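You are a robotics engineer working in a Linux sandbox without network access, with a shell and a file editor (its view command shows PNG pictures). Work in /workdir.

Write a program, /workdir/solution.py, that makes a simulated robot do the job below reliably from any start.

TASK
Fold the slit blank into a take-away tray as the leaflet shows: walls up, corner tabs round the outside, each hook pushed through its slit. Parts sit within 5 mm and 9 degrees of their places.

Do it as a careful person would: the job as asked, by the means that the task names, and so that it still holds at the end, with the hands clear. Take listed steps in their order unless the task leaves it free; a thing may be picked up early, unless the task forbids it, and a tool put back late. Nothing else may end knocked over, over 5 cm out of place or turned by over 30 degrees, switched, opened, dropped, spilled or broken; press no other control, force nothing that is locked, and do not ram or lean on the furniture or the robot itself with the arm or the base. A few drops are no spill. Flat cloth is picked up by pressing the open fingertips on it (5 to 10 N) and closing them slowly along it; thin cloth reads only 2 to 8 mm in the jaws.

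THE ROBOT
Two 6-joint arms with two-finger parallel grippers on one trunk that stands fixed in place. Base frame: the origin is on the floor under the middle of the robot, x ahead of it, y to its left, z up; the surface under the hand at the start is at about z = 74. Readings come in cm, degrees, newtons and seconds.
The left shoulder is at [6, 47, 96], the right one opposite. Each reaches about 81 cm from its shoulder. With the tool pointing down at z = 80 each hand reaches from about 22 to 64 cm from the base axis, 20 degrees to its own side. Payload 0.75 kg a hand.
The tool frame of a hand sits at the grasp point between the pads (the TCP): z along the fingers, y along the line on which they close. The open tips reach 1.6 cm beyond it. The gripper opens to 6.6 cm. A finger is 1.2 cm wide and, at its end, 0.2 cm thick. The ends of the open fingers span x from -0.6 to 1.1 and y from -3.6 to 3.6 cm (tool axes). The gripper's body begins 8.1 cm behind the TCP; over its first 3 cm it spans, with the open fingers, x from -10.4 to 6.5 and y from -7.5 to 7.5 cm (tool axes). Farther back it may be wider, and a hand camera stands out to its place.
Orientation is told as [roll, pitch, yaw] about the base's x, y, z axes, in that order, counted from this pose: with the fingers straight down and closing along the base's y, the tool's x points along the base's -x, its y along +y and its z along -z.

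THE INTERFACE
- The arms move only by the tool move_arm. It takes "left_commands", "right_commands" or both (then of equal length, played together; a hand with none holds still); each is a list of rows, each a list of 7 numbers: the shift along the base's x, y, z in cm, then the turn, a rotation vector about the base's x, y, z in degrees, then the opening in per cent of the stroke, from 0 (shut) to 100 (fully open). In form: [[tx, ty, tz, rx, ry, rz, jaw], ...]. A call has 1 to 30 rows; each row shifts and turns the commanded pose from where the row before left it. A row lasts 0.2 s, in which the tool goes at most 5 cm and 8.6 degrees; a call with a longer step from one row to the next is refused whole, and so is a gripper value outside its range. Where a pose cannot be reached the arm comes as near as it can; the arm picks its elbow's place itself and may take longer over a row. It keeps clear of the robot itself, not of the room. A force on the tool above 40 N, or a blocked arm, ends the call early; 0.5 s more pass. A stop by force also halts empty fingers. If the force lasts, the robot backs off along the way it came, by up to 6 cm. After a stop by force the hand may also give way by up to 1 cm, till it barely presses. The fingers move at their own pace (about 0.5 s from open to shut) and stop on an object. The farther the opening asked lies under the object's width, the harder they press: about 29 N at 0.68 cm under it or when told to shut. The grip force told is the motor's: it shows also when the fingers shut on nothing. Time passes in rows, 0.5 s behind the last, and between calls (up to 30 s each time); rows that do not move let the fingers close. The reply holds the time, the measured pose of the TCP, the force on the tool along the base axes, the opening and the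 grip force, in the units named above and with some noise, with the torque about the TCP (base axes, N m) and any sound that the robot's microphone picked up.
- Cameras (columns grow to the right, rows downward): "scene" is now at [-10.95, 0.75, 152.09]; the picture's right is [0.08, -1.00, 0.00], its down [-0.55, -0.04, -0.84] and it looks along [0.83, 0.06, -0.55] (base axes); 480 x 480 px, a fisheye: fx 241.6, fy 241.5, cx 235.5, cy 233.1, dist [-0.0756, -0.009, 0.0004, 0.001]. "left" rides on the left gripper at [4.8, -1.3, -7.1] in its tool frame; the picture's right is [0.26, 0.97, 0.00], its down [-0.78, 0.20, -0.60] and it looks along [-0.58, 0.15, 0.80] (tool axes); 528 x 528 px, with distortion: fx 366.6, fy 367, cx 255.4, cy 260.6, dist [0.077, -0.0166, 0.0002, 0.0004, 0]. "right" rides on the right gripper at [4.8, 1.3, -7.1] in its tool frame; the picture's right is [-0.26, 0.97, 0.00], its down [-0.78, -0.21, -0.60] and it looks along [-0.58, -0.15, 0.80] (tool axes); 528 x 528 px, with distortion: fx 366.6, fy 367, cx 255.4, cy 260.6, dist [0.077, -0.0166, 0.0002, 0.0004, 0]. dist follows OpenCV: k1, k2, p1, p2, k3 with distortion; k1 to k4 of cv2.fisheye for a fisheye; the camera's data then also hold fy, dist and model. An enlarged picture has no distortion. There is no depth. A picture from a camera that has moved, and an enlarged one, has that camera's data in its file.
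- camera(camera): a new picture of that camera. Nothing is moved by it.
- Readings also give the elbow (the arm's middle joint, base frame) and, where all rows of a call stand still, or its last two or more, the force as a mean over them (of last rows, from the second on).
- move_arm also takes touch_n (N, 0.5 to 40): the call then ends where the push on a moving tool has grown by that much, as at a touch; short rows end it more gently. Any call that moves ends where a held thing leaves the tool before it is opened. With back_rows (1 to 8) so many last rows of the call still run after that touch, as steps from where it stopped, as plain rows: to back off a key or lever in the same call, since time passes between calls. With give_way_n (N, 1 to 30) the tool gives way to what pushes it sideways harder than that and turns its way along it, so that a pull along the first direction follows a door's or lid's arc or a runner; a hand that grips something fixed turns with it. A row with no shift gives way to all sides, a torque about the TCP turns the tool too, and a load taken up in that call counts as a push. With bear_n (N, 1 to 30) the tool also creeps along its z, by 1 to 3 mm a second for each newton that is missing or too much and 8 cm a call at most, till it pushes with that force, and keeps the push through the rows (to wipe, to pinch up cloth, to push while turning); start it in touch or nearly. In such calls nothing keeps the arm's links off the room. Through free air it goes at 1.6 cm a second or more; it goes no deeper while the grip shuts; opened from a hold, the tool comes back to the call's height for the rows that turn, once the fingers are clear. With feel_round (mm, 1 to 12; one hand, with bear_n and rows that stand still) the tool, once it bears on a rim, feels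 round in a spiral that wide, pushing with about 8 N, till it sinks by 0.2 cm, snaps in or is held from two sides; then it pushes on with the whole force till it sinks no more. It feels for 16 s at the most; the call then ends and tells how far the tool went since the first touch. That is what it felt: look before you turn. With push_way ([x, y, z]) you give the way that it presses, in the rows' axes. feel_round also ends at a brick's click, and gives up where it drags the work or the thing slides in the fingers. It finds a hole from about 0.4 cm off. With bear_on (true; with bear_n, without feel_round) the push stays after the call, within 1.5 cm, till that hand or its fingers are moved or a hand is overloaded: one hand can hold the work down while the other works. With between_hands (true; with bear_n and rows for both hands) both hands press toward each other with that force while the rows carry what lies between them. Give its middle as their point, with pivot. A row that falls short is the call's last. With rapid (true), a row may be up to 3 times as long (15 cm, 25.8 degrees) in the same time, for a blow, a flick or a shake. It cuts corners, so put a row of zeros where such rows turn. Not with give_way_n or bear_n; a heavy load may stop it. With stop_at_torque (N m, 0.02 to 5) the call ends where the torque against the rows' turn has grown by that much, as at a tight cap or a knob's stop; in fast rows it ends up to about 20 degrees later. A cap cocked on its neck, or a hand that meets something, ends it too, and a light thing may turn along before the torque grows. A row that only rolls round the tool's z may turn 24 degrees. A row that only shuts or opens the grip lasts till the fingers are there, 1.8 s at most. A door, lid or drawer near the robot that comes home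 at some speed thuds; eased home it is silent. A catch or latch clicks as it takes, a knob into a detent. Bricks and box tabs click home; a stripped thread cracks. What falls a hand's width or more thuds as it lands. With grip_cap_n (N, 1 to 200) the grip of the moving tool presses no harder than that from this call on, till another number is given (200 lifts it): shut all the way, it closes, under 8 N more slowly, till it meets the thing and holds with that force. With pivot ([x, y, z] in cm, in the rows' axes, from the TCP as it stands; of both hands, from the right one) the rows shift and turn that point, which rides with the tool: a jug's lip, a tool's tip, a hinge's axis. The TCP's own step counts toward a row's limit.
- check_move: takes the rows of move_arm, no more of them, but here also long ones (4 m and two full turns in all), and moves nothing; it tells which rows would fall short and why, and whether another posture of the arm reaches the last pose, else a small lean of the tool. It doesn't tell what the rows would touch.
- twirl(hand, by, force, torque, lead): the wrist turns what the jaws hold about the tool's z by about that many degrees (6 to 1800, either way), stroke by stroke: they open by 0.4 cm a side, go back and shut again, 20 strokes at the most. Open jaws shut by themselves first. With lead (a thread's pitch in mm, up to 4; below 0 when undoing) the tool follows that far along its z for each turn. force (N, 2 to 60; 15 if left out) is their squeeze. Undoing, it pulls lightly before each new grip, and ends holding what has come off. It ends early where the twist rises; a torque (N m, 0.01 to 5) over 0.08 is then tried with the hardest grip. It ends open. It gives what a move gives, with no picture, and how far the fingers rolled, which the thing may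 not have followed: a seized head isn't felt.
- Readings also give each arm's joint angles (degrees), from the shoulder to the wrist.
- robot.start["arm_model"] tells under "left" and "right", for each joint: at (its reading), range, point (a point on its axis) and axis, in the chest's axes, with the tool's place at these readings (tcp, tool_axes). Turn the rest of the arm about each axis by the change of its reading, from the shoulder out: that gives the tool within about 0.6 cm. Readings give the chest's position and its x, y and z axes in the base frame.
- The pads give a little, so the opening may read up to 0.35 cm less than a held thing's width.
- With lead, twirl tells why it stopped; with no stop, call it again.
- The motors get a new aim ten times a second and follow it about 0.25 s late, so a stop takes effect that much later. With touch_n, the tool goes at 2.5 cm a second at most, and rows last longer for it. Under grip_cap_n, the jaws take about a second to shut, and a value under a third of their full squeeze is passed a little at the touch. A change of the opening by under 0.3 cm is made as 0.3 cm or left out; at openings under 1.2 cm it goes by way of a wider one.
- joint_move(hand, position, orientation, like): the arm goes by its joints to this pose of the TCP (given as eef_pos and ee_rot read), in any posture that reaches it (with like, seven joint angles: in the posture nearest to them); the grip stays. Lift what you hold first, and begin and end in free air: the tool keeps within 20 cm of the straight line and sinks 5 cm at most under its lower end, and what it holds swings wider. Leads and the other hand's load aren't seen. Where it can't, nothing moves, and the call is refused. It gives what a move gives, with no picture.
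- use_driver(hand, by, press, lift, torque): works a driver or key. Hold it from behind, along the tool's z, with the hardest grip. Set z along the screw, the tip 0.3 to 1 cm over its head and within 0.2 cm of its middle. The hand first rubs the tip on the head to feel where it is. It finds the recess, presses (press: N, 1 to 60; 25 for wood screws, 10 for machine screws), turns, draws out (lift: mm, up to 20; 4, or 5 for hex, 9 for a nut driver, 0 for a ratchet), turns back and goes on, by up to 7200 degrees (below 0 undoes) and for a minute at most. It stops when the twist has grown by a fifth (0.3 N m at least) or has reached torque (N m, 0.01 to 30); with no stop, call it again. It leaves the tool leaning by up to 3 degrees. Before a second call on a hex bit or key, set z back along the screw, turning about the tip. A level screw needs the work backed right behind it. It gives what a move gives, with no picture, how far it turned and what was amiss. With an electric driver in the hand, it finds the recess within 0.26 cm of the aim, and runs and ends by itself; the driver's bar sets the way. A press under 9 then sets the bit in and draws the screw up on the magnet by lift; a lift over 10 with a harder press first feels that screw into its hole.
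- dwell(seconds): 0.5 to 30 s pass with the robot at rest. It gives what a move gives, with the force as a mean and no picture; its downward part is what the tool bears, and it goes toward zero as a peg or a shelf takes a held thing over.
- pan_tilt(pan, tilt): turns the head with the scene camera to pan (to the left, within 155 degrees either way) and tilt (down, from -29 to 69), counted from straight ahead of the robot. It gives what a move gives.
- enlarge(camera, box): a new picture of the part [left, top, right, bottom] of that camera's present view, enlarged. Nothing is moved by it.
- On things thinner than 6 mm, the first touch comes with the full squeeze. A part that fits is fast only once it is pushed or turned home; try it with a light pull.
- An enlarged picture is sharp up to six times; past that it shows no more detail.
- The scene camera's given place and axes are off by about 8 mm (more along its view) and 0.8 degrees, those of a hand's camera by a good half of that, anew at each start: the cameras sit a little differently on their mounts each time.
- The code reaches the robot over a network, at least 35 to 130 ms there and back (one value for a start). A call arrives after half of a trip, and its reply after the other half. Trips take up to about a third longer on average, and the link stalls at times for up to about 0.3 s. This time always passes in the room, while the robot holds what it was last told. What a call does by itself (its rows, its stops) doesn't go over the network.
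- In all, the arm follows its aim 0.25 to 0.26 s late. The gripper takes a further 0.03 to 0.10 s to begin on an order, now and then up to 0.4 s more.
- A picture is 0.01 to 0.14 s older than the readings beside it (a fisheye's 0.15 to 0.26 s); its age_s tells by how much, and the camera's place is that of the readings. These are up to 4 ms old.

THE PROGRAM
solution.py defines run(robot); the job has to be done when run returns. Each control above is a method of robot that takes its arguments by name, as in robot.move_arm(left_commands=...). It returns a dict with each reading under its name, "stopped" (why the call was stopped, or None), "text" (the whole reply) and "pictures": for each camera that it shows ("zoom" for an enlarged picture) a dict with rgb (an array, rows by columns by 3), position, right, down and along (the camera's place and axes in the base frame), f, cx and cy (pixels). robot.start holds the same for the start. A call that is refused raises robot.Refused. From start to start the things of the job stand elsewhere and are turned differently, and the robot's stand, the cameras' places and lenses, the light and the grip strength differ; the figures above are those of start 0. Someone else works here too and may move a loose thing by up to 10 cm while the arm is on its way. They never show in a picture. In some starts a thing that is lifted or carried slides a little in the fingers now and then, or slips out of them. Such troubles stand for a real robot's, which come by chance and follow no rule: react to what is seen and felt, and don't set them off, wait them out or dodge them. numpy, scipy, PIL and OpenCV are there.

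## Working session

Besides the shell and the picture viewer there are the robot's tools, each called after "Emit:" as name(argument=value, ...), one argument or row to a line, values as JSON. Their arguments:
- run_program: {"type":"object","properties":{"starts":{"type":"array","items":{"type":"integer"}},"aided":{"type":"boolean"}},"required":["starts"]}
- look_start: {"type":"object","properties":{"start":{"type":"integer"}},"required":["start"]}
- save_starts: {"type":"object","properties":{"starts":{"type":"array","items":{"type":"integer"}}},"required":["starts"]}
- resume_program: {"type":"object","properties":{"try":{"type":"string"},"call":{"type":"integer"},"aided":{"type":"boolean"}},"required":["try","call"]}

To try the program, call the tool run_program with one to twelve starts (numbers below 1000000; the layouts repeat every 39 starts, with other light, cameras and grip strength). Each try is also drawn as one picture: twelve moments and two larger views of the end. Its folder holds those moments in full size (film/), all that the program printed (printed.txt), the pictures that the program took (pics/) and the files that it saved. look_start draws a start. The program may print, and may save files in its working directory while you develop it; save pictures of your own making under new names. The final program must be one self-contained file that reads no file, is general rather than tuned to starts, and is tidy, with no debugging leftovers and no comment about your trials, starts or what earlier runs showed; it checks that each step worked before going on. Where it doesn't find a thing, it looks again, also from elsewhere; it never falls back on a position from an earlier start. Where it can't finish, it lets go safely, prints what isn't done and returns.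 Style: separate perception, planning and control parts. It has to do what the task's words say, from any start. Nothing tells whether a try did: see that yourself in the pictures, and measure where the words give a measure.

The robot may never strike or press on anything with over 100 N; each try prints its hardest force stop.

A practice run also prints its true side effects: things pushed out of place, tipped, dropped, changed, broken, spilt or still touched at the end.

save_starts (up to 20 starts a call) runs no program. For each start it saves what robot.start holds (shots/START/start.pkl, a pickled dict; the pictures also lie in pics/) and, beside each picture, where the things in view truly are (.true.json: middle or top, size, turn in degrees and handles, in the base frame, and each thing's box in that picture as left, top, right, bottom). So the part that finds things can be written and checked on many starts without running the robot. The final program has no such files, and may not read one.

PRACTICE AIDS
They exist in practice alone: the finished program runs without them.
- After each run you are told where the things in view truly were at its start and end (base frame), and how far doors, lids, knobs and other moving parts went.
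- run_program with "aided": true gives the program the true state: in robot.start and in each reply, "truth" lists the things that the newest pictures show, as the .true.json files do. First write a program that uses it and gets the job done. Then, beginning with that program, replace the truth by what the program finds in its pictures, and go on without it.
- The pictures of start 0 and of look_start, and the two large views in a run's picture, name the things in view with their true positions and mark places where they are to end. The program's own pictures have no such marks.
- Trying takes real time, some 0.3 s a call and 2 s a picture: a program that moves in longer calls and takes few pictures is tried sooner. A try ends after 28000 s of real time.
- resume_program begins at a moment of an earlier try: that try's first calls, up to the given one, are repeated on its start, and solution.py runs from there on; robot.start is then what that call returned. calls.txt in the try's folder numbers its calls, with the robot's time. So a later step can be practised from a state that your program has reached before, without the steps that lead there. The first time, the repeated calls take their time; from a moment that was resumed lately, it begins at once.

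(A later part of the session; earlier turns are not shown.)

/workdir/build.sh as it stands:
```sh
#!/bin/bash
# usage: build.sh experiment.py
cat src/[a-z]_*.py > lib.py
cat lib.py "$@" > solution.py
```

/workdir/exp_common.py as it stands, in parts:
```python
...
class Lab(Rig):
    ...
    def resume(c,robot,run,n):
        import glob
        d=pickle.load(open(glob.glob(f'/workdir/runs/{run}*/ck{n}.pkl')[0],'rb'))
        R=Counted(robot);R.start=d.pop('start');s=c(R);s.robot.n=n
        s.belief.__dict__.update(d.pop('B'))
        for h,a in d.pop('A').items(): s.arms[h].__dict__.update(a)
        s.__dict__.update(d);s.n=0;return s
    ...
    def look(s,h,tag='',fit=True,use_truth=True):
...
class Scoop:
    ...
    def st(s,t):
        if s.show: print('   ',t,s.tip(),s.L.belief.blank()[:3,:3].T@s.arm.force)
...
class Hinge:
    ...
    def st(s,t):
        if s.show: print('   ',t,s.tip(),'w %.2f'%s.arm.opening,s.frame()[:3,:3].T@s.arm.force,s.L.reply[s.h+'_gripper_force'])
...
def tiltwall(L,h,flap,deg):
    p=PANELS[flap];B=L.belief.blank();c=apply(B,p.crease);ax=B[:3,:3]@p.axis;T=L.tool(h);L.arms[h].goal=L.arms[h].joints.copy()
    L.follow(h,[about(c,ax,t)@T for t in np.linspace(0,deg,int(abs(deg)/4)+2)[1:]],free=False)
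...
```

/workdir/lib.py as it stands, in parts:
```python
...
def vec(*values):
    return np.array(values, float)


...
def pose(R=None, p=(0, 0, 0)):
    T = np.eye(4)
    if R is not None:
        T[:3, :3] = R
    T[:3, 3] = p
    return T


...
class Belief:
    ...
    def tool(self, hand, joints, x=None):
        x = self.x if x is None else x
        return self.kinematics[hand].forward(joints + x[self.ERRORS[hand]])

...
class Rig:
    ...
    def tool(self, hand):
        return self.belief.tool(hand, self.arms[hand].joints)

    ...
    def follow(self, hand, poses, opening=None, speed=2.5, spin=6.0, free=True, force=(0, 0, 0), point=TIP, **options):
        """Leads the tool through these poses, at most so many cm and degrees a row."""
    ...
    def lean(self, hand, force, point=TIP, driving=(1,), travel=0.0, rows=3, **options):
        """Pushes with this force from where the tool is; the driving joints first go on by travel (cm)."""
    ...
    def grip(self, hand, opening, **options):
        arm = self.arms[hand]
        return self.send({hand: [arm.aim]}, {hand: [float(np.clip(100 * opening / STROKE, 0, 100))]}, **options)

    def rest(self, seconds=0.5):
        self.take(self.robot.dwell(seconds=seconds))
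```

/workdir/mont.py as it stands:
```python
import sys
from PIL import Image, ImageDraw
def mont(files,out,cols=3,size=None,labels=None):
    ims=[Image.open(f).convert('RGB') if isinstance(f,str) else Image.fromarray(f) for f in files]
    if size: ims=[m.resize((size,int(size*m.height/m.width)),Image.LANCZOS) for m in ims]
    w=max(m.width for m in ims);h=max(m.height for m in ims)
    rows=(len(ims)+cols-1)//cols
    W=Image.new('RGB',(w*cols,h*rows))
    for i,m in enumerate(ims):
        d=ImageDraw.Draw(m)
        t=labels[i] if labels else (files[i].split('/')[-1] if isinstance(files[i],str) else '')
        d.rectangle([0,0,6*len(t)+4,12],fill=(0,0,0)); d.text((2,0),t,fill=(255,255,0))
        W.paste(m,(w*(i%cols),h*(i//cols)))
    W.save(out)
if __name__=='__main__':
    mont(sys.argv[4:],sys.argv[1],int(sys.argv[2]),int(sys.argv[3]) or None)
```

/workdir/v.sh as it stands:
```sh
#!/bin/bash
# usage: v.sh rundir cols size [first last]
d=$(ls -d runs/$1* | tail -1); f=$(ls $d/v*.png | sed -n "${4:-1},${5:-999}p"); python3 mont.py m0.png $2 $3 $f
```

Emit:
resume_program(
  try="054_start2",
  call=288,
  aided=true,
)

```text
start 2: the program ran to its end; ended at 415 s after 34 calls; force stops 0; side effects: hooked tray back is still touched; picture: runs/055_start2/film.png
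truly, at the start (base frame, cm): slit tray blank middle [35.3, 4.4, 74.1], turned -80.0 degrees; slit tray blank right end wall middle [38.3, -12.2, 74.1], turned to 0.0 degrees (shut 90.0, open 0.0); slit tray blank front right corner tab middle [25.5, -14.4, 74.1], turned to 0.0 degrees (shut 90.0, open 0.0); slit tray blank left end wall middle [32.4, 21.1, 74.1], turned to 0.0 degrees (shut 90.0, open 0.0); slit tray blank front side wall middle [22.8, 2.2, 74.1], turned to 0.0 degrees (shut 90.0, open 0.0); slit tray blank back left corner tab middle [45.1, 23.3, 74.1], turned to 0.0 degrees (shut 90.0, open 0.0); slit tray blank back right corner tab middle [51.0, -9.9, 74.1], turned to 0.0 degrees (shut 90.0, open 0.0); slit tray blank back left hook middle [44.7, 25.4, 74.1], turned to 0.0 degrees (shut 90.0, open 0.0); slit tray blank back right hook middle [51.4, -12.0, 74.1], turned to 0.0 degrees (shut 90.0, open 0.0); slit tray blank back side wall middle [47.9, 6.7, 74.1], turned to 0.0 degrees (shut 90.0, open 0.0); tray leaflet middle [72.1, -5.3, 87.3], turned -78.0 degrees
truly, at the end (base frame, cm): slit tray blank middle [32.3, -0.3, 74.1], turned -91.0 degrees; slit tray blank back side wall middle [44.3, -0.4, 75.6], turned to 54.1 degrees (shut 90.0, open 0.0); slit tray blank back left corner tab middle [44.2, 16.3, 76.1], turned to 22.7 degrees (shut 90.0, open 0.0); slit tray blank left end wall middle [32.6, 14.6, 76.0], turned to 94.6 degrees (shut 90.0, open 0.0); slit tray blank right end wall middle [32.1, -15.3, 76.0], turned to 89.5 degrees (shut 90.0, open 0.0); slit tray blank back right hook middle [42.9, -19.1, 76.6], turned to 1.4 degrees (shut 90.0, open 0.0); slit tray blank back right corner tab middle [43.6, -17.1, 76.1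], turned to 24.6 degrees (shut 90.0, open 0.0); slit tray blank front right hook middle [24.3, -14.9, 76.2], turned to 93.5 degrees (shut 90.0, open 0.0); slit tray blank front side wall middle [21.4, -0.1, 76.0], turned to 89.1 degrees (shut 90.0, open 0.0); tray leaflet middle [72.1, -5.3, 87.3], turned -78.0 degrees
truly, parts that move: slit tray blank right end wall turns from 90 (shut) to 0 (open) degrees: 0 at the start, 0 to 89.8 on the way, 89.5 at the end; slit tray blank front right corner tab turns from 90 (shut) to 0 (open) degrees: 0 at the start, 0 to 90.3 on the way, 90.3 at the end; slit tray blank left end wall turns from 90 (shut) to 0 (open) degrees: 0 at the start, 0 to 94.6 on the way, 94.6 at the end; slit tray blank front side wall turns from 90 (shut) to 0 (open) degrees: 0 at the start, 0 to 89.3 on the way, 89.1 at the end; slit tray blank back left corner tab turns from 90 (shut) to 0 (open) degrees: 0 at the start, 0 to 22.7 on the way, 22.7 at the end; slit tray blank back right corner tab turns from 90 (shut) to 0 (open) degrees: 0 at the start, 0 to 24.6 on the way, 24.6 at the end; slit tray blank back left hook turns from 90 (shut) to 0 (open) degrees: 0 at the start, 0 to 0 on the way, 0 at the end; slit tray blank back right hook turns from 90 (shut) to 0 (open) degrees: 0 at the start, 0 to 1.4 on the way, 1.4 at the end
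travel right [39.5  35.3  80.73 -1.32 64.4  46.17] margin 35
clamp right 125 0.81 corr [-0.43  0.4   0.09 -1.79 -0.27 -1.13] tip [14.67  2.41  6.09] E+=90 H++=1 T++=25 S+=1 S-=89 ([41.8, -1.5, 74.1], -91.0, 0)
    clamp from 89 -0.06624318454534725 1.7 -0.01528165106589012
    beside [ 0.88  1.64 -0.07] w 1.60 [ 0.21 -1.2   3.5 ] 0.0
    closing [ 0.09  1.6  -0.05] w 0.11 [ 1.51 -0.58  3.9 ] 26.1
    closing [ 0.08  1.6  -0.04] w 0.11 [ 1.71 -0.98  3.6 ] 25.9
carried E+=90 T++=25 S+=1 S-=89 ([33.9, -0.1, 74.1], -91.0, 0)
== checkpoint carried 302
    tilted [14.78 -1.55 10.68] w 0.11 [-9.36  3.14 -5.8 ] 25.0
travel left [ 49.12  39.62  46.32  -1.5   95.37 -41.94] margin 24
over E+=90 T++=25 S+=1 H++=1 S-=89 ([30.9, -0.2, 81.5], -90.0, 41)
    beside [ 5.38  1.7  -0.38] w 6.61 [ 1.36 -3.38  4.2 ] 0.1
beside E+=90 S+=1 T++=25 S-=89 ([30.9, -0.2, 81.5], -90.0, 41)
    closing [ 2.79  1.15 -0.14] w 1.60 [ 5.1  -5.61  3.6 ] 0.0
closing E+=90 S+=1 T++=25 S-=89 ([30.9, -0.2, 81.5], -90.0, 41)
    closing [1.1  1.76 0.17] w 0.72 [ 14.74 -13.74   2.3 ] 9.5
closing E+=90 S+=21 T++=25 H+-=94 S-=89 ([30.4, -0.1, 81.4], -89.0, 41)
time: 405.3
left_eef_pos: [40.07, 7.27, 92.17]
left_ee_rot: [0.9, 1.1, -90.1]
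left_wrist_force: [14.5, -14.0, 2.3]
left_torque: [0.17, 0.4, 0.15]
left_opening: 0.72
left_gripper_force: 9.5
left_joint angles: [49.9, 36.8, 0.0, 61.5, -1.4, 82.0, -40.0]
left_elbow: [20.61, 29.58, 116.5]
right_eef_pos: [30.64, -15.16, 86.04]
right_ee_rot: [3.6, -41.3, -4.9]
right_wrist_force: [2.0, 8.5, -5.5]
right_torque: [0.02, -0.02, 0.09]
right_opening: 0.13
right_gripper_force: 26.2
right_joint angles: [70.2, 15.3, 0.0, 122.8, -62.0, 44.6, 121.0]
right_elbow: [10.59, -34.1, 123.39]
left joints allow a turn about the tool's z of: [130.0, -210.0]
chest position: [-0.0, 0.01, 95.97]
chest axes: [[1.0, 0.0, 0.0], [0.0, 1.0, 0.0], [0.0, 0.0, 1.0]]
head pan, tilt: [0.1, 55.0]
let go E+=90 S+=20 H++=1 T++=25 H+-=94 S-=89 ([29.5, -0.2, 81.3], -91.0, 41)
    lowered [ 0.66  1.92 -0.29] w 0.86 [-1.02  0.88  6.5 ] 12.8
lowered S+=55 E+=90 H++=1 T++=25 H+-=94 S-=89 ([32.3, -0.2, 74.1], -91.0, 0)
    pressed [ 0.71  1.9  -0.3 ] w 0.88 [-6.84  7.88 10.2 ] 13.6
pressed S+=54 E+=90 H++=1 T++=25 H+-=94 S-=89 ([32.3, -0.3, 74.1], -91.0, 0)
== checkpoint side up 322
```

```bash
cd /workdir && ./v.sh "" 4 400
```

```text
(no output)
```

View /workdir/m0.png

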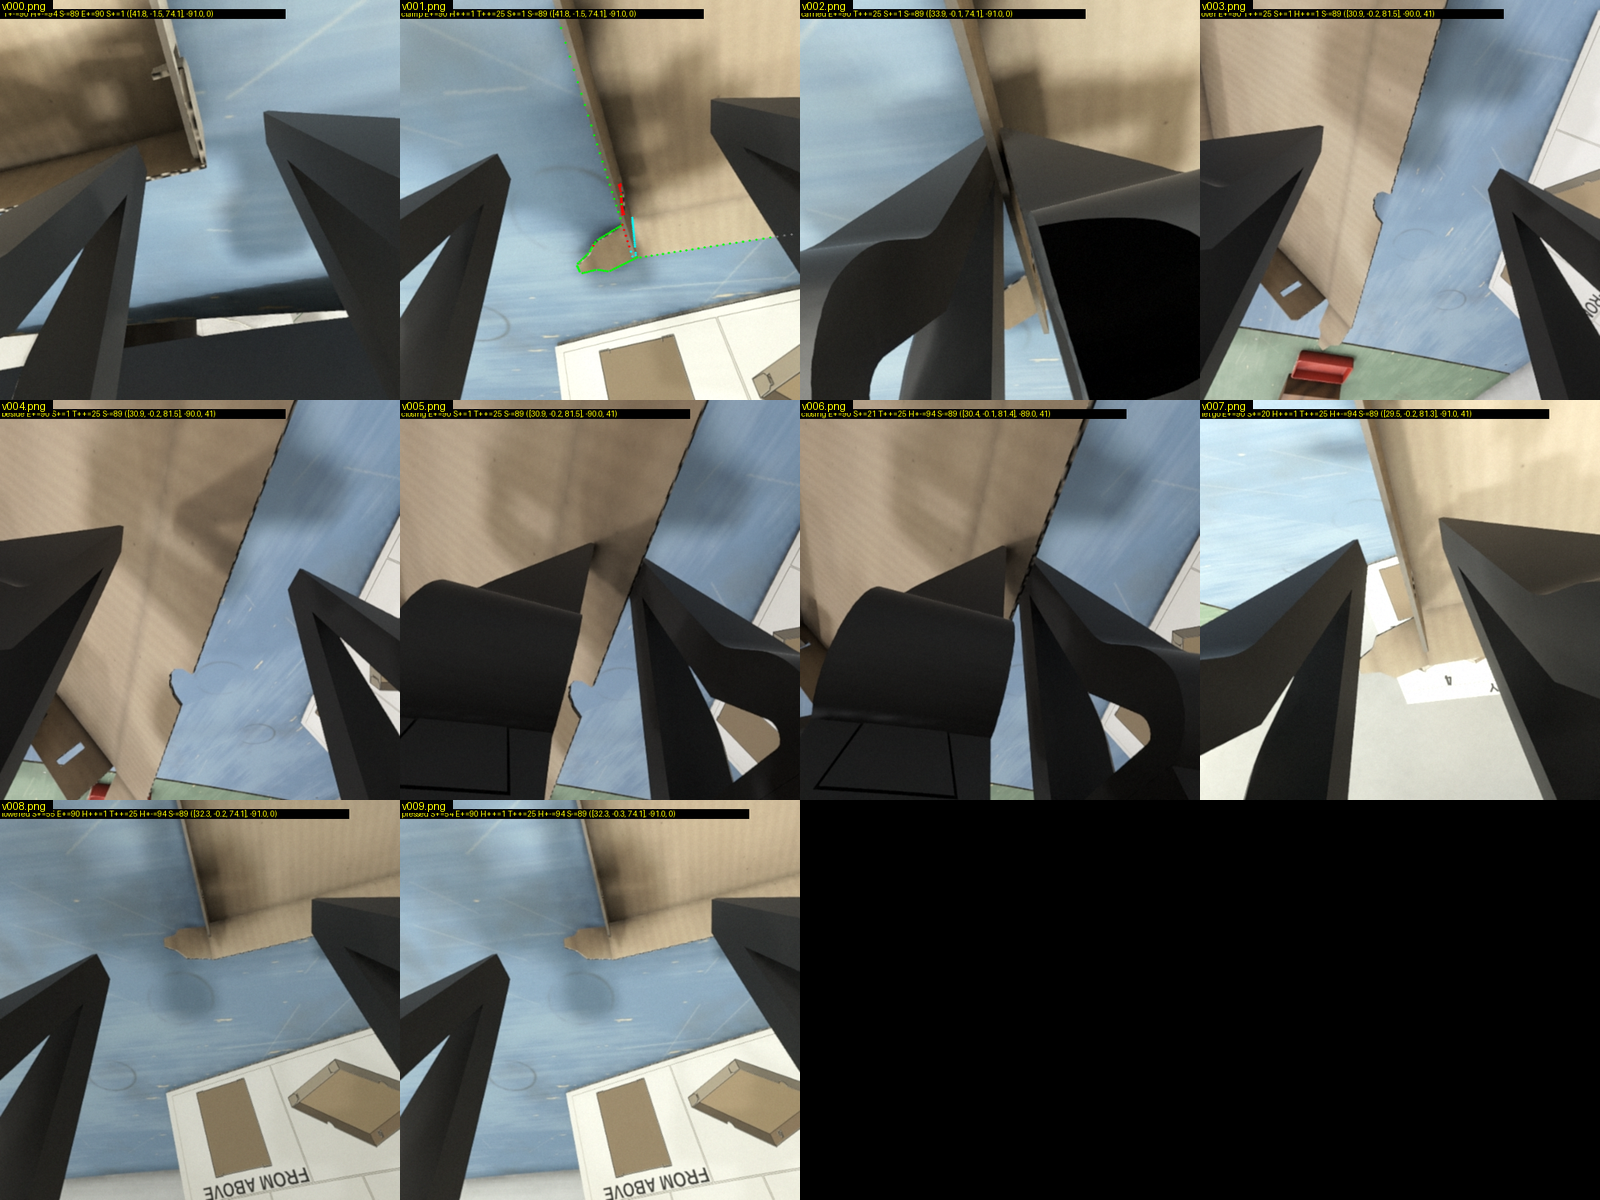

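```bash
cd /workdir && cat > e19.py <<'EOF'
def run(robot):
    L=Lab.resume(robot,'055',322);h='left'
    L.grip(h,0,grip_cap_n=27);st(L,h,'cap');L.look('right','cap',fit=False)
    L.rest(2);st(L,h,'later')
    L.arms[h].goal=L.arms[h].joints.copy()
    L.follow(h,[pose(None,(0,0,.4))@L.tool(h)],free=False);st(L,h,'lifted');L.look('right','lifted',fit=False)
    L.grip(h,0,grip_cap_n=200);st(L,h,'nocap');L.look('right','nocap',fit=False)
    L.grip(h,.05);st(L,h,'.05');L.grip(h,0);st(L,h,'0');L.look('right','re',fit=False)
    L.grip(h,.35);st(L,h,'.35');L.grip(h,0);st(L,h,'0');L.look('right','re',fit=False)
    for k in range(3):
        tiltwall(L,h,('side',1),3);st(L,h,'tilt');L.look('right','tilt',fit=False)
        L.lean(h,vec(0,0,-3),travel=.3);st(L,h,'pressed');L.look('right','pressed',fit=False)
EOF
./build.sh exp_common.py e19.py
```

```text
(no output)
```

Emit:
resume_program(
  try="055_start2",
  call=322,
  aided=true,
)

```text
start 2: the program ran to its end; ended at 451 s after 25 calls; force stops 0; side effects: hooked tray back is still touched; picture: runs/056_start2/film.png
truly, at the start (base frame, cm): slit tray blank middle [35.3, 4.4, 74.1], turned -80.0 degrees; slit tray blank right end wall middle [38.3, -12.2, 74.1], turned to 0.0 degrees (shut 90.0, open 0.0); slit tray blank front right corner tab middle [25.5, -14.4, 74.1], turned to 0.0 degrees (shut 90.0, open 0.0); slit tray blank left end wall middle [32.4, 21.1, 74.1], turned to 0.0 degrees (shut 90.0, open 0.0); slit tray blank front side wall middle [22.8, 2.2, 74.1], turned to 0.0 degrees (shut 90.0, open 0.0); slit tray blank back left corner tab middle [45.1, 23.3, 74.1], turned to 0.0 degrees (shut 90.0, open 0.0); slit tray blank back right corner tab middle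 [51.0, -9.9, 74.1], turned to 0.0 degrees (shut 90.0, open 0.0); slit tray blank back left hook middle [44.7, 25.4, 74.1], turned to 0.0 degrees (shut 90.0, open 0.0); slit tray blank back right hook middle [51.4, -12.0, 74.1], turned to 0.0 degrees (shut 90.0, open 0.0); slit tray blank back side wall middle [47.9, 6.7, 74.1], turned to 0.0 degrees (shut 90.0, open 0.0); tray leaflet middle [72.1, -5.3, 87.3], turned -78.0 degrees
truly, at the end (base frame, cm): slit tray blank middle [31.9, -0.7, 74.1], turned -92.0 degrees; slit tray blank back side wall middle [43.6, -1.1, 75.8], turned to 62.9 degrees (shut 90.0, open 0.0); slit tray blank left end wall middle [32.4, 14.2, 76.0], turned to 94.6 degrees (shut 90.0, open 0.0); slit tray blank back right hook middle [41.7, -19.7, 76.6], turned to 1.4 degrees (shut 90.0, open 0.0); slit tray blank right end wall middle [31.4, -15.7, 76.0], turned to 89.5 degrees (shut 90.0, open 0.0); slit tray blank back right corner tab middle [42.6, -17.7, 76.2], turned to 24.6 degrees (shut 90.0, open 0.0); slit tray blank front right hook middle [23.6, -15.2, 76.2], turned to 93.5 degrees (shut 90.0, open 0.0); slit tray blank front right corner tab middle [21.9, -15.6, 76.2], turned to 90.1 degrees (shut 90.0, open 0.0); slit tray blank front side wall middle [21.0, -0.3, 76.0], turned to 89.0 degrees (shut 90.0, open 0.0); tray leaflet middle [72.1, -5.3, 87.3], turned -78.0 degrees
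truly, parts that move: slit tray blank right end wall turns from 90 (shut) to 0 (open) degrees: 0 at the start, 0 to 89.5 on the way, 89.5 at the end; slit tray blank front right corner tab turns from 90 (shut) to 0 (open) degrees: 0 at the start, 0 to 90.3 on the way, 90.1 at the end; slit tray blank left end wall turns from 90 (shut) to 0 (open) degrees: 0 at the start, 0 to 94.6 on the way, 94.6 at the end; slit tray blank front side wall turns from 90 (shut) to 0 (open) degrees: 0 at the start, 0 to 89.2 on the way, 89 at the end; slit tray blank back left corner tab turns from 90 (shut) to 0 (open) degrees: 0 at the start, 0 to 0 on the way, 0 at the end; slit tray blank back right corner tab turns from 90 (shut) to 0 (open) degrees: 0 at the start, 0 to 24.6 on the way, 24.6 at the end; slit tray blank back left hook turns from 90 (shut) to 0 (open) degrees: 0 at the start, 0 to 0 on the way, 0 at the end; slit tray blank back right hook turns from 90 (shut) to 0 (open) degrees: 0 at the start, 0 to 1.4 on the way, 1.4 at the end
    cap [-6.94 12.77  1.89] w 0.88 [-8.35 -8.65 10.4 ] 13.9
cap S+=54 E-=95 E+=90 H++=1 T++=25 H+-=94 T+-=90 S-=89 ([32.3, -0.3, 74.1], -91.0, 0)
    later [-6.94 12.77  1.88] w 0.88 [-8.56 -8.05  9.5 ] 12.9
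    lifted [-6.83 12.74  2.35] w 0.86 [ 1.07  1.52 -6.4 ] 12.5
lifted S+=54 E-=95 E+=90 H++=1 T++=25 H+-=94 T+-=90 S-=89 ([32.4, -0.3, 74.3], -91.0, 1)
    nocap [-6.83 12.73  2.37] w 0.86 [ 0.49  0.51 -5.9 ] 13.3
nocap S+=54 E-=95 E+=90 H++=1 T++=25 H+-=94 T+-=90 S-=89 ([32.4, -0.3, 74.3], -91.0, 1)
    .05 [-6.83 12.73  2.37] w 0.85 [ 1.4  -0.28 -5.7 ] 12.1
    0 [-6.83 12.73  2.38] w 0.85 [ 0.69  0.51 -5.5 ] 12.5
re S+=54 E-=95 E+=90 H++=1 T++=25 H+-=94 T+-=90 S-=89 ([32.4, -0.3, 74.3], -91.0, 1)
    .35 [-6.83 12.72  2.39] w 0.85 [-2.56 -2.15  0.2 ] 12.1
    0 [-6.83 12.72  2.39] w 0.85 [-3.07 -1.85  1.2 ] 12.6
re S+=54 E-=95 E+=90 H++=1 T++=25 H+-=94 T+-=90 S-=89 ([32.4, -0.3, 74.3], -91.0, 1)
    tilt [-6.53 12.7   2.81] w 0.85 [14.05 14.65 -4.3 ] 12.9
tilt S+=56 E-=95 H++=1 E+=90 T++=25 H+-=94 T+-=90 S-=89 ([32.4, -0.5, 74.5], -91.0, 2)
    pressed [-6.7  12.45  2.11] w 0.85 [ -9.62 -10.37   3.9 ] 12.5
pressed S+=58 E-=95 E+=90 H++=1 T++=25 H+-=94 T+-=90 S-=89 ([32.1, -0.4, 74.1], -91.0, 0)
    tilt [-6.51 12.32  2.53] w 0.86 [14.08 12.55 -4.1 ] 13.4
tilt S+=59 E-=95 H++=1 E+=90 T++=25 H+-=94 T+-=90 S-=89 ([32.1, -0.5, 74.3], -92.0, 1)
    pressed [-6.5  12.21  2.13] w 0.86 [-3.75 -2.67  4.3 ] 12.9
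pressed S+=60 E-=95 H++=1 E+=90 T++=25 H+-=94 T+-=90 S-=89 ([32.0, -0.5, 74.1], -92.0, 0)
    tilt [-6.23 12.15  2.49] w 0.88 [13.69 12.24 -4.2 ] 13.8
tilt S+=62 E-=95 H++=1 E+=90 T++=25 H+-=94 T+-=90 S-=89 ([31.9, -0.7, 74.3], -92.0, 1)
    pressed [-6.3  12.1   2.19] w 0.88 [-7.29 -6.63  5.7 ] 13.2
pressed S+=63 E-=95 H++=1 E+=90 T++=25 H+-=94 T+-=90 S-=89 ([31.9, -0.7, 74.1], -92.0, 0)
```

```bash
cd /workdir && ls && wc -l src/*.py exp_common.py e19.py && cat build.sh p.sh v.sh
```

```text
build.sh
dev.py
e1.py
e10.py
e11.py
e12.py
e13.py
e14.py
e15.py
e16.py
e17.py
e18.py
e19.py
e2.py
e3.py
e4.py
e5.py
e6.py
e7.py
e8.py
e9.py
exp_common.py
exp_data.py
f1.py
f2.py
fit18.pkl
geo.py
lib.py
lib0.py
m0.png
mont.py
p.sh
pics
runs
shape.py
shots
solution.py
src
start0
t1.py
t2.py
t3.py
t4.py
t5.py
t6.py
t7.py
t8.py
t9.py
top.py
v.sh
  148 src/a_geom.py
   69 src/b_blank.py
  107 src/c_cam.py
  231 src/d_fit.py
  200 src/e_ctrl.py
  637 exp_common.py
   12 e19.py
 1404 total
#!/bin/bash
# usage: build.sh experiment.py
cat src/[a-z]_*.py > lib.py
cat lib.py "$@" > solution.py
#!/bin/bash
d=$(ls -d runs/${1:-}* | tail -1); echo $d; sed -e 's/corr.*tip/tip/' $d/printed.txt | cut -c1-${2:-150}
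#!/bin/bash
# usage: v.sh rundir cols size [first last]
d=$(ls -d runs/$1* | tail -1); f=$(ls $d/v*.png | sed -n "${4:-1},${5:-999}p"); python3 mont.py m0.png $2 $3 $f
```

```bash
cd /workdir && cat src/a_geom.py src/b_blank.py src/c_cam.py
```

```text
import numpy as np
import cv2
from scipy.ndimage import map_coordinates
from scipy.spatial.transform import Rotation

HANDS = ("left", "right")
UP = np.array([0.0, 0.0, 1.0])


# ---------------------------------------------------------------- geometry

def vec(*values):
    return np.array(values, float)


def unit(v):
    return np.asarray(v, float) / np.linalg.norm(v)


def turn(axis, degrees):
    return cv2.Rodrigues(unit(axis) * np.radians(degrees))[0]


def from_rotvec(degrees):
    return cv2.Rodrigues(np.radians(np.asarray(degrees, float)))[0]


def to_rotvec(R):
    return Rotation.from_matrix(R).as_rotvec(degrees=True)


def pose(R=None, p=(0, 0, 0)):
    T = np.eye(4)
    if R is not None:
        T[:3, :3] = R
    T[:3, 3] = p
    return T


def inverse(T):
    return pose(T[:3, :3].T, -T[:3, :3].T @ T[:3, 3])


def apply(T, points):
    return np.asarray(points, float) @ T[:3, :3].T + T[:3, 3]


def about(point, axis, degrees):
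    """The turn about a line, as a pose."""
    R = turn(axis, degrees)
    return pose(R, point - R @ point)


def difference(A, B):
    """Shift (cm) and turn (degrees) that take pose B to pose A."""
    return np.r_[A[:3, 3] - B[:3, 3], to_rotvec(A[:3, :3] @ B[:3, :3].T)]


def nudged(T, step):
    return pose(from_rotvec(step[3:]) @ T[:3, :3], T[:3, 3] + step[:3])


def between(A, B, share):
    return nudged(A, difference(B, A) * share)


def wrap(degrees, period=360.0):
    return (degrees + period / 2) % period - period / 2


# ---------------------------------------------------------------- the robot's build

TOOL_DOWN = np.diag([-1.0, 1.0, -1.0])
STROKE = 6.6
TIP = vec(0.42, 0.0, 1.55)          # middle of the shut fingertips, tool frame
TIP_HALF_WIDTH, TIP_THICKNESS = 0.5, 0.16


def read_pose(reply, hand):
    R = Rotation.from_euler("xyz", reply[hand + "_ee_rot"], degrees=True).as_matrix()
    return pose(R @ TOOL_DOWN, reply[hand + "_eef_pos"])


class Kinematics:
    """One arm: waist, shoulder, elbow and a three-joint wrist."""
    UPPER, OFFSET, FOREARM, HAND = 30.0, 6.0, 30.0, 20.0
    FLANGE = np.array([[0.0, 0, 1], [0, 1, 0], [-1, 0, 0]])

    def __init__(self, start, hand):
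        model = start["arm_model"][hand]
        self.shoulder = vec(*model["point"][1]) + vec(0, 0, round(start["chest position"][2], 1))
        self.sense = np.sign(model["axis"][0][2])
        self.limits = np.delete(np.array(model["range"]), 2, axis=0)

    def chain(self, q):
        """Tool pose, and a point and the axis of each joint."""
        x, y = vec(1, 0, 0), vec(0, 1, 0)
        waist = turn(UP, self.sense * q[0])
        upper = waist @ turn(y, q[1])
        elbow = self.shoulder + upper @ vec(self.OFFSET, 0, self.UPPER)
        fore = upper @ turn(y, q[2] - 90)
        wrist = elbow + fore[:, 0] * self.FOREARM
        rolled = fore @ turn(x, self.sense * q[3])
        hand = rolled @ turn(y, q[4])
        R = hand @ turn(x, self.sense * q[5]) @ self.FLANGE
        points = np.array([self.shoulder, self.shoulder, elbow, wrist, wrist, wrist])
        axes = np.array([self.sense * UP, waist[:, 1], waist[:, 1], self.sense * fore[:, 0],
                         rolled[:, 1], self.sense * hand[:, 0]])
        return pose(R, wrist + R[:, 2] * self.HAND), points, axes

    def forward(self, q):
        return self.chain(q)[0]

    def jacobian(self, q):
        """Shift (cm) and turn (degrees) of the tool for a degree of each joint."""
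        T, points, axes = self.chain(q)
        return np.vstack([np.radians(np.cross(axes, T[:3, 3] - points)).T, axes.T])

    def solve(self, T, near=None):
        """Joint angles with the elbow up, or None beyond the arm's length."""
        w = T[:3, 3] - T[:3, 2] * self.HAND - self.shoulder
        upper, reach = np.hypot(self.UPPER, self.OFFSET), np.linalg.norm(w)
        if reach >= upper + self.FOREARM:
            return None
        lean = np.degrees(np.arctan2(self.OFFSET, self.UPPER))
        bend = np.degrees(np.arccos((reach**2 - upper**2 - self.FOREARM**2) / (2 * upper * self.FOREARM)))
        rise = np.degrees(np.arccos((reach**2 + upper**2 - self.FOREARM**2) / (2 * upper * reach)))
        heading = np.degrees(np.arctan2(w[1], w[0]))
        q1 = np.degrees(np.arctan2(np.hypot(w[0], w[1]), w[2])) - rise - lean
        q2 = bend + lean
        W = (turn(UP, heading) @ turn((0, 1, 0), q1 + q2 - 90)).T @ T[:3, :3] @ self.FLANGE.T
        pitch = np.degrees(np.arccos(np.clip(W[0, 0], -1, 1)))
        roll = np.degrees(np.arctan2(W[1, 0], -W[2, 0]))
        spin = np.degrees(np.arctan2(W[0, 1], W[0, 2]))
        s = self.sense
        options = [vec(s * heading, q1, q2, s * roll, pitch, s * spin),
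                   vec(s * heading, q1, q2, s * wrap(roll + 180), -pitch, s * wrap(spin + 180))]
        if near is None:
            return options[0]
        for q in options:
            q[[3, 5]] = near[[3, 5]] + wrap(q[[3, 5]] - near[[3, 5]])
        return min(options, key=lambda q: np.abs(q - near).sum())

    def margin(self, q):
        """Degrees left to the nearest joint limit or to the stretched arm."""
        if q is None:
            return -90.0
        return min((q - self.limits[:, 0]).min(), (self.limits[:, 1] - q).min(), q[2] - 22.0)


# ---------------------------------------------------------------- the blank
# Its own frame: x along the long side, y along the short side, z up from the table.

CARD = 0.16
END_CREASE, SIDE_CREASE, TAB_CREASE, HOOK_CREASE = 15.05, 10.9, 15.31, 18.51
WALL, HOOK_LENGTH, HOOK_MIDDLE = 3.79, 1.1, 12.9
SLIT = (16.05, 18.09, 7.33, 8.02)
CORNERS = ((1, 1), (1, -1), (-1, 1), (-1, -1))


class Panel:
    """A flat piece of the blank, hinged to its parent; rings keep the card on their left."""

    def __init__(self, parent, crease, outward, rings, cut):
        self.parent, self.outward = parent, vec(*outward, 0)
        self.crease = vec(*crease, CARD / 2)
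        self.axis = np.cross(self.outward, UP)
        self.rings = [np.array(ring, float) for ring in rings]
        self.cut = [(np.array(a, float), np.array(b, float)) for line in cut for a, b in zip(line, line[1:])]


def build_panels():
    def mirrored(line, sx, sy):
        line = [(sx * x, sy * y) for x, y in line]
        return line if sx * sy > 0 else line[::-1]

    e, s, t, h = END_CREASE, SIDE_CREASE, TAB_CREASE, HOOK_CREASE
    end_top, side_top = e + WALL, s + WALL
    end = [(e, -10.8), (end_top - 0.38, -10.8), (end_top, -10.42),
           (end_top, 10.42), (end_top - 0.38, 10.8), (e, 10.8)]
    x0, x1, y0, y1 = SLIT
    slit = [(x0, y0), (x0, y1), (x1, y1), (x1, y0), (x0, y0)]
    slits = [slit, mirrored(slit, 1, -1)]
    notch = [(1.27 * np.cos(a), side_top - 1.27 * np.sin(a)) for a in np.linspace(0, np.pi, 7)]
    rim = [(t, side_top)] + notch + [(-t, side_top)]
    tab_low = [(t, 11.18), (17.77, 11.42), (h, 12.06)]
    tab_high = [(h, 13.7), (17.77, 14.46), (t, 14.58)]
    hook = [(h, 12.06), (h + HOOK_LENGTH, 12.49), (h + HOOK_LENGTH, 13.3), (h, 13.7)]

    panels = {"base": Panel(None, (0, 0), (1, 0), [[(e, -s), (e, s), (-e, s), (-e, -s)]], [])}
    for k in (1, -1):
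        lines = [mirrored(line, k, 1) for line in [end] + slits]
        panels["end", k] = Panel("base", (k * e, 0), (k, 0), lines, lines)
    for k in (1, -1):
        panels["side", k] = Panel("base", (0, k * s), (0, k), [mirrored([(e, s)] + rim + [(-e, s)], 1, k)],
                                  [mirrored(rim, 1, k)])
    for sx, sy in CORNERS:
        panels["tab", sx, sy] = Panel(("side", sy), (sx * t, sy * HOOK_MIDDLE), (sx, 0),
                                      [mirrored(tab_low + tab_high, sx, sy)],
                                      [mirrored(tab_low, sx, sy), mirrored(tab_high, sx, sy)])
    for sx, sy in CORNERS:
        line = mirrored(hook, sx, sy)
        panels["hook", sx, sy] = Panel(("tab", sx, sy), (sx * h, sy * HOOK_MIDDLE), (sx, 0), [line], [line])
    return panels


PANELS = build_panels()
FLAPS = [name for name in PANELS if name != "base"]


def fold(angles):
    """Where each panel has got to from the flat, for these crease angles (in the order of FLAPS)."""
    frames = {"base": np.eye(4)}
    for name, angle in zip(FLAPS, angles):
        panel = PANELS[name]
        frames[name] = frames[panel.parent] @ about(panel.crease, panel.axis, angle)
    return frames


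# ---------------------------------------------------------------- perception: pictures

class Picture:
    def __init__(self, data):
        self.rgb = np.asarray(data["rgb"])
        self.size = self.rgb.shape[0]
        u, _, v = np.linalg.svd(np.column_stack([data["right"], data["down"], data["along"]]))
        self.pose = pose(u @ v, data["position"])
        self.focal = vec(data["f"], data.get("fy", data["f"]))
        self.centre = vec(data["cx"], data["cy"])
        self.model, self.dist = data.get("model"), data.get("dist")
        smooth = cv2.GaussianBlur(self.rgb.astype(np.float32), (0, 0), 0.7)
        self.grey = smooth.mean(axis=2)
        self.brown = (smooth[..., 0] - smooth[..., 2]) / (smooth.sum(axis=2) + 40)

    def pixels(self, X):
        """Pixels of points given in the camera's frame; points outside its cone land far off."""
        depth = np.maximum(X[:, 2], 1e-3)
        x = X[:, :2] / depth[:, None]
        r = np.linalg.norm(x, axis=1) + 1e-9
        d = self.dist
        if self.model == "fisheye":
            a = np.arctan(r)
            x = x * (a * (1 + d[0] * a**2 + d[1] * a**4 + d[2] * a**6 + d[3] * a**8) / r)[:, None]
        elif self.model is not None:
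            a, b, r2 = x[:, 0], x[:, 1], np.minimum(r, 1.5)**2
            k = 1 + d[0] * r2 + d[1] * r2**2 + d[4] * r2**3
            x = np.c_[a * k + 2 * d[2] * a * b + d[3] * (r2 + 2 * a * a),
                      b * k + d[2] * (r2 + 2 * b * b) + 2 * d[3] * a * b]
        return np.clip(x * self.focal + self.centre, -1e4, 1e4)

    def inside(self, uv, border=4):
        return ((uv > border) & (uv < self.size - 1 - border)).all(axis=-1)


def sample(image, uv):
    return map_coordinates(image, [uv[..., 1], uv[..., 0]], order=1, mode="nearest")


def best_step(score, offsets):
    """Sub-pixel place and height of each row's highest value."""
    k = np.clip(score.argmax(axis=1), 1, score.shape[1] - 2)
    rows = np.arange(len(k))
    a, b, c = score[rows, k - 1], score[rows, k], score[rows, k + 1]
    shift = np.clip(0.5 * (a - c) / np.minimum(a - 2 * b + c, -1e-9), -1, 1)
    return offsets[k] + shift * (offsets[1] - offsets[0]), b


def steps_along(image, uv, normal, reach):
    """How much the image falls along each normal, at every half pixel within reach."""
    offsets = np.arange(-np.ceil(reach) - 1, np.ceil(reach) + 1.01, 0.5)
    profile = sample(image, uv[:, None] + offsets[None, :, None] * normal[:, None])
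    return profile[:, :-4] - profile[:, 4:], offsets[2:-2]


def finger_outline(opening):
    """Points and tangents of both fingertips' outline as the hand's camera sees it (tool frame)."""
    points, tangents = [], []
    for side in (1, -1):
        y = opening / 2 - 0.025
        outer = vec(TIP[0] + TIP_HALF_WIDTH, side * (y + TIP_THICKNESS), TIP[2])
        near = vec(TIP[0] + TIP_HALF_WIDTH, side * y, TIP[2])
        far = vec(TIP[0] - TIP_HALF_WIDTH, side * y, TIP[2])
        for a, b, shares in ((outer + 2.5 * vec(0.2, side * 0.433, -1), outer, np.linspace(0.04, 0.96, 16)),
                             (near, far, np.linspace(0.12, 0.88, 10)),
                             (far, far + 3 * vec(-0.35, side * 0.094, -1), np.linspace(0.04, 0.96, 16))):
            points.append(a + shares[:, None] * (b - a))
            tangents.append(np.tile(unit(b - a) * side, (len(shares), 1)))
    return np.vstack(points), np.vstack(tangents)


def find_camera_mount(picture, mount, opening):
    """The hand camera's true place on the tool, from the outline of its open fingers; None if unseen."""
    points, tangents = finger_outline(opening)

    def seen(step, at=points):
        return picture.pixels(apply(inverse(nudged(mount, step)), at))

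    def normals(step):
        along = seen(step, points + 0.01 * tangents) - seen(step)
        return np.c_[-along[:, 1], along[:, 0]] / np.linalg.norm(along, axis=1)[:, None]

    dark = np.minimum(cv2.GaussianBlur(picture.grey, (0, 0), 2), 90)
    normal = normals(np.zeros(6))

    def contrast(step):
        uv = seen(step)
        return (sample(dark, uv + 4 * normal) - sample(dark, uv - 4 * normal)).mean()

    R = mount[:3, :3]
    across = np.arange(-1.6, 1.61, 0.12)
    step = max((np.r_[R @ vec(x, y, z), 0, 0, 0] for z in np.arange(-1.5, 1.51, 0.5) for x in across for y in across),
               key=contrast)
    prior = np.diag(1 / vec(0.5, 0.5, 0.5, 0.3, 0.3, 0.3)**2) * 0.25
    for reach in (12, 8, 5, 3, 3):
        uv, normal = seen(step), normals(step)
        offset, height = best_step(*steps_along(-picture.grey, uv, normal, reach))
        J = np.column_stack([((seen(step + 0.01 * e) - uv) * normal).sum(axis=1) / 0.01 for e in np.eye(6)])
        change = np.zeros(6)
        for _ in range(5):
            weight = (height > 10) / (1 + ((offset - J @ change) / (reach / 5))**2)
            change = np.linalg.solve((J.T * weight) @ J + prior, (J.T * weight) @ offset - prior @ step)
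        step = step + change
    matched = ((height > 10) & (np.abs(offset) < 1)).reshape(2, -1).mean(axis=1)
    return nudged(mount, step) if matched.min() > 0.7 else None
```

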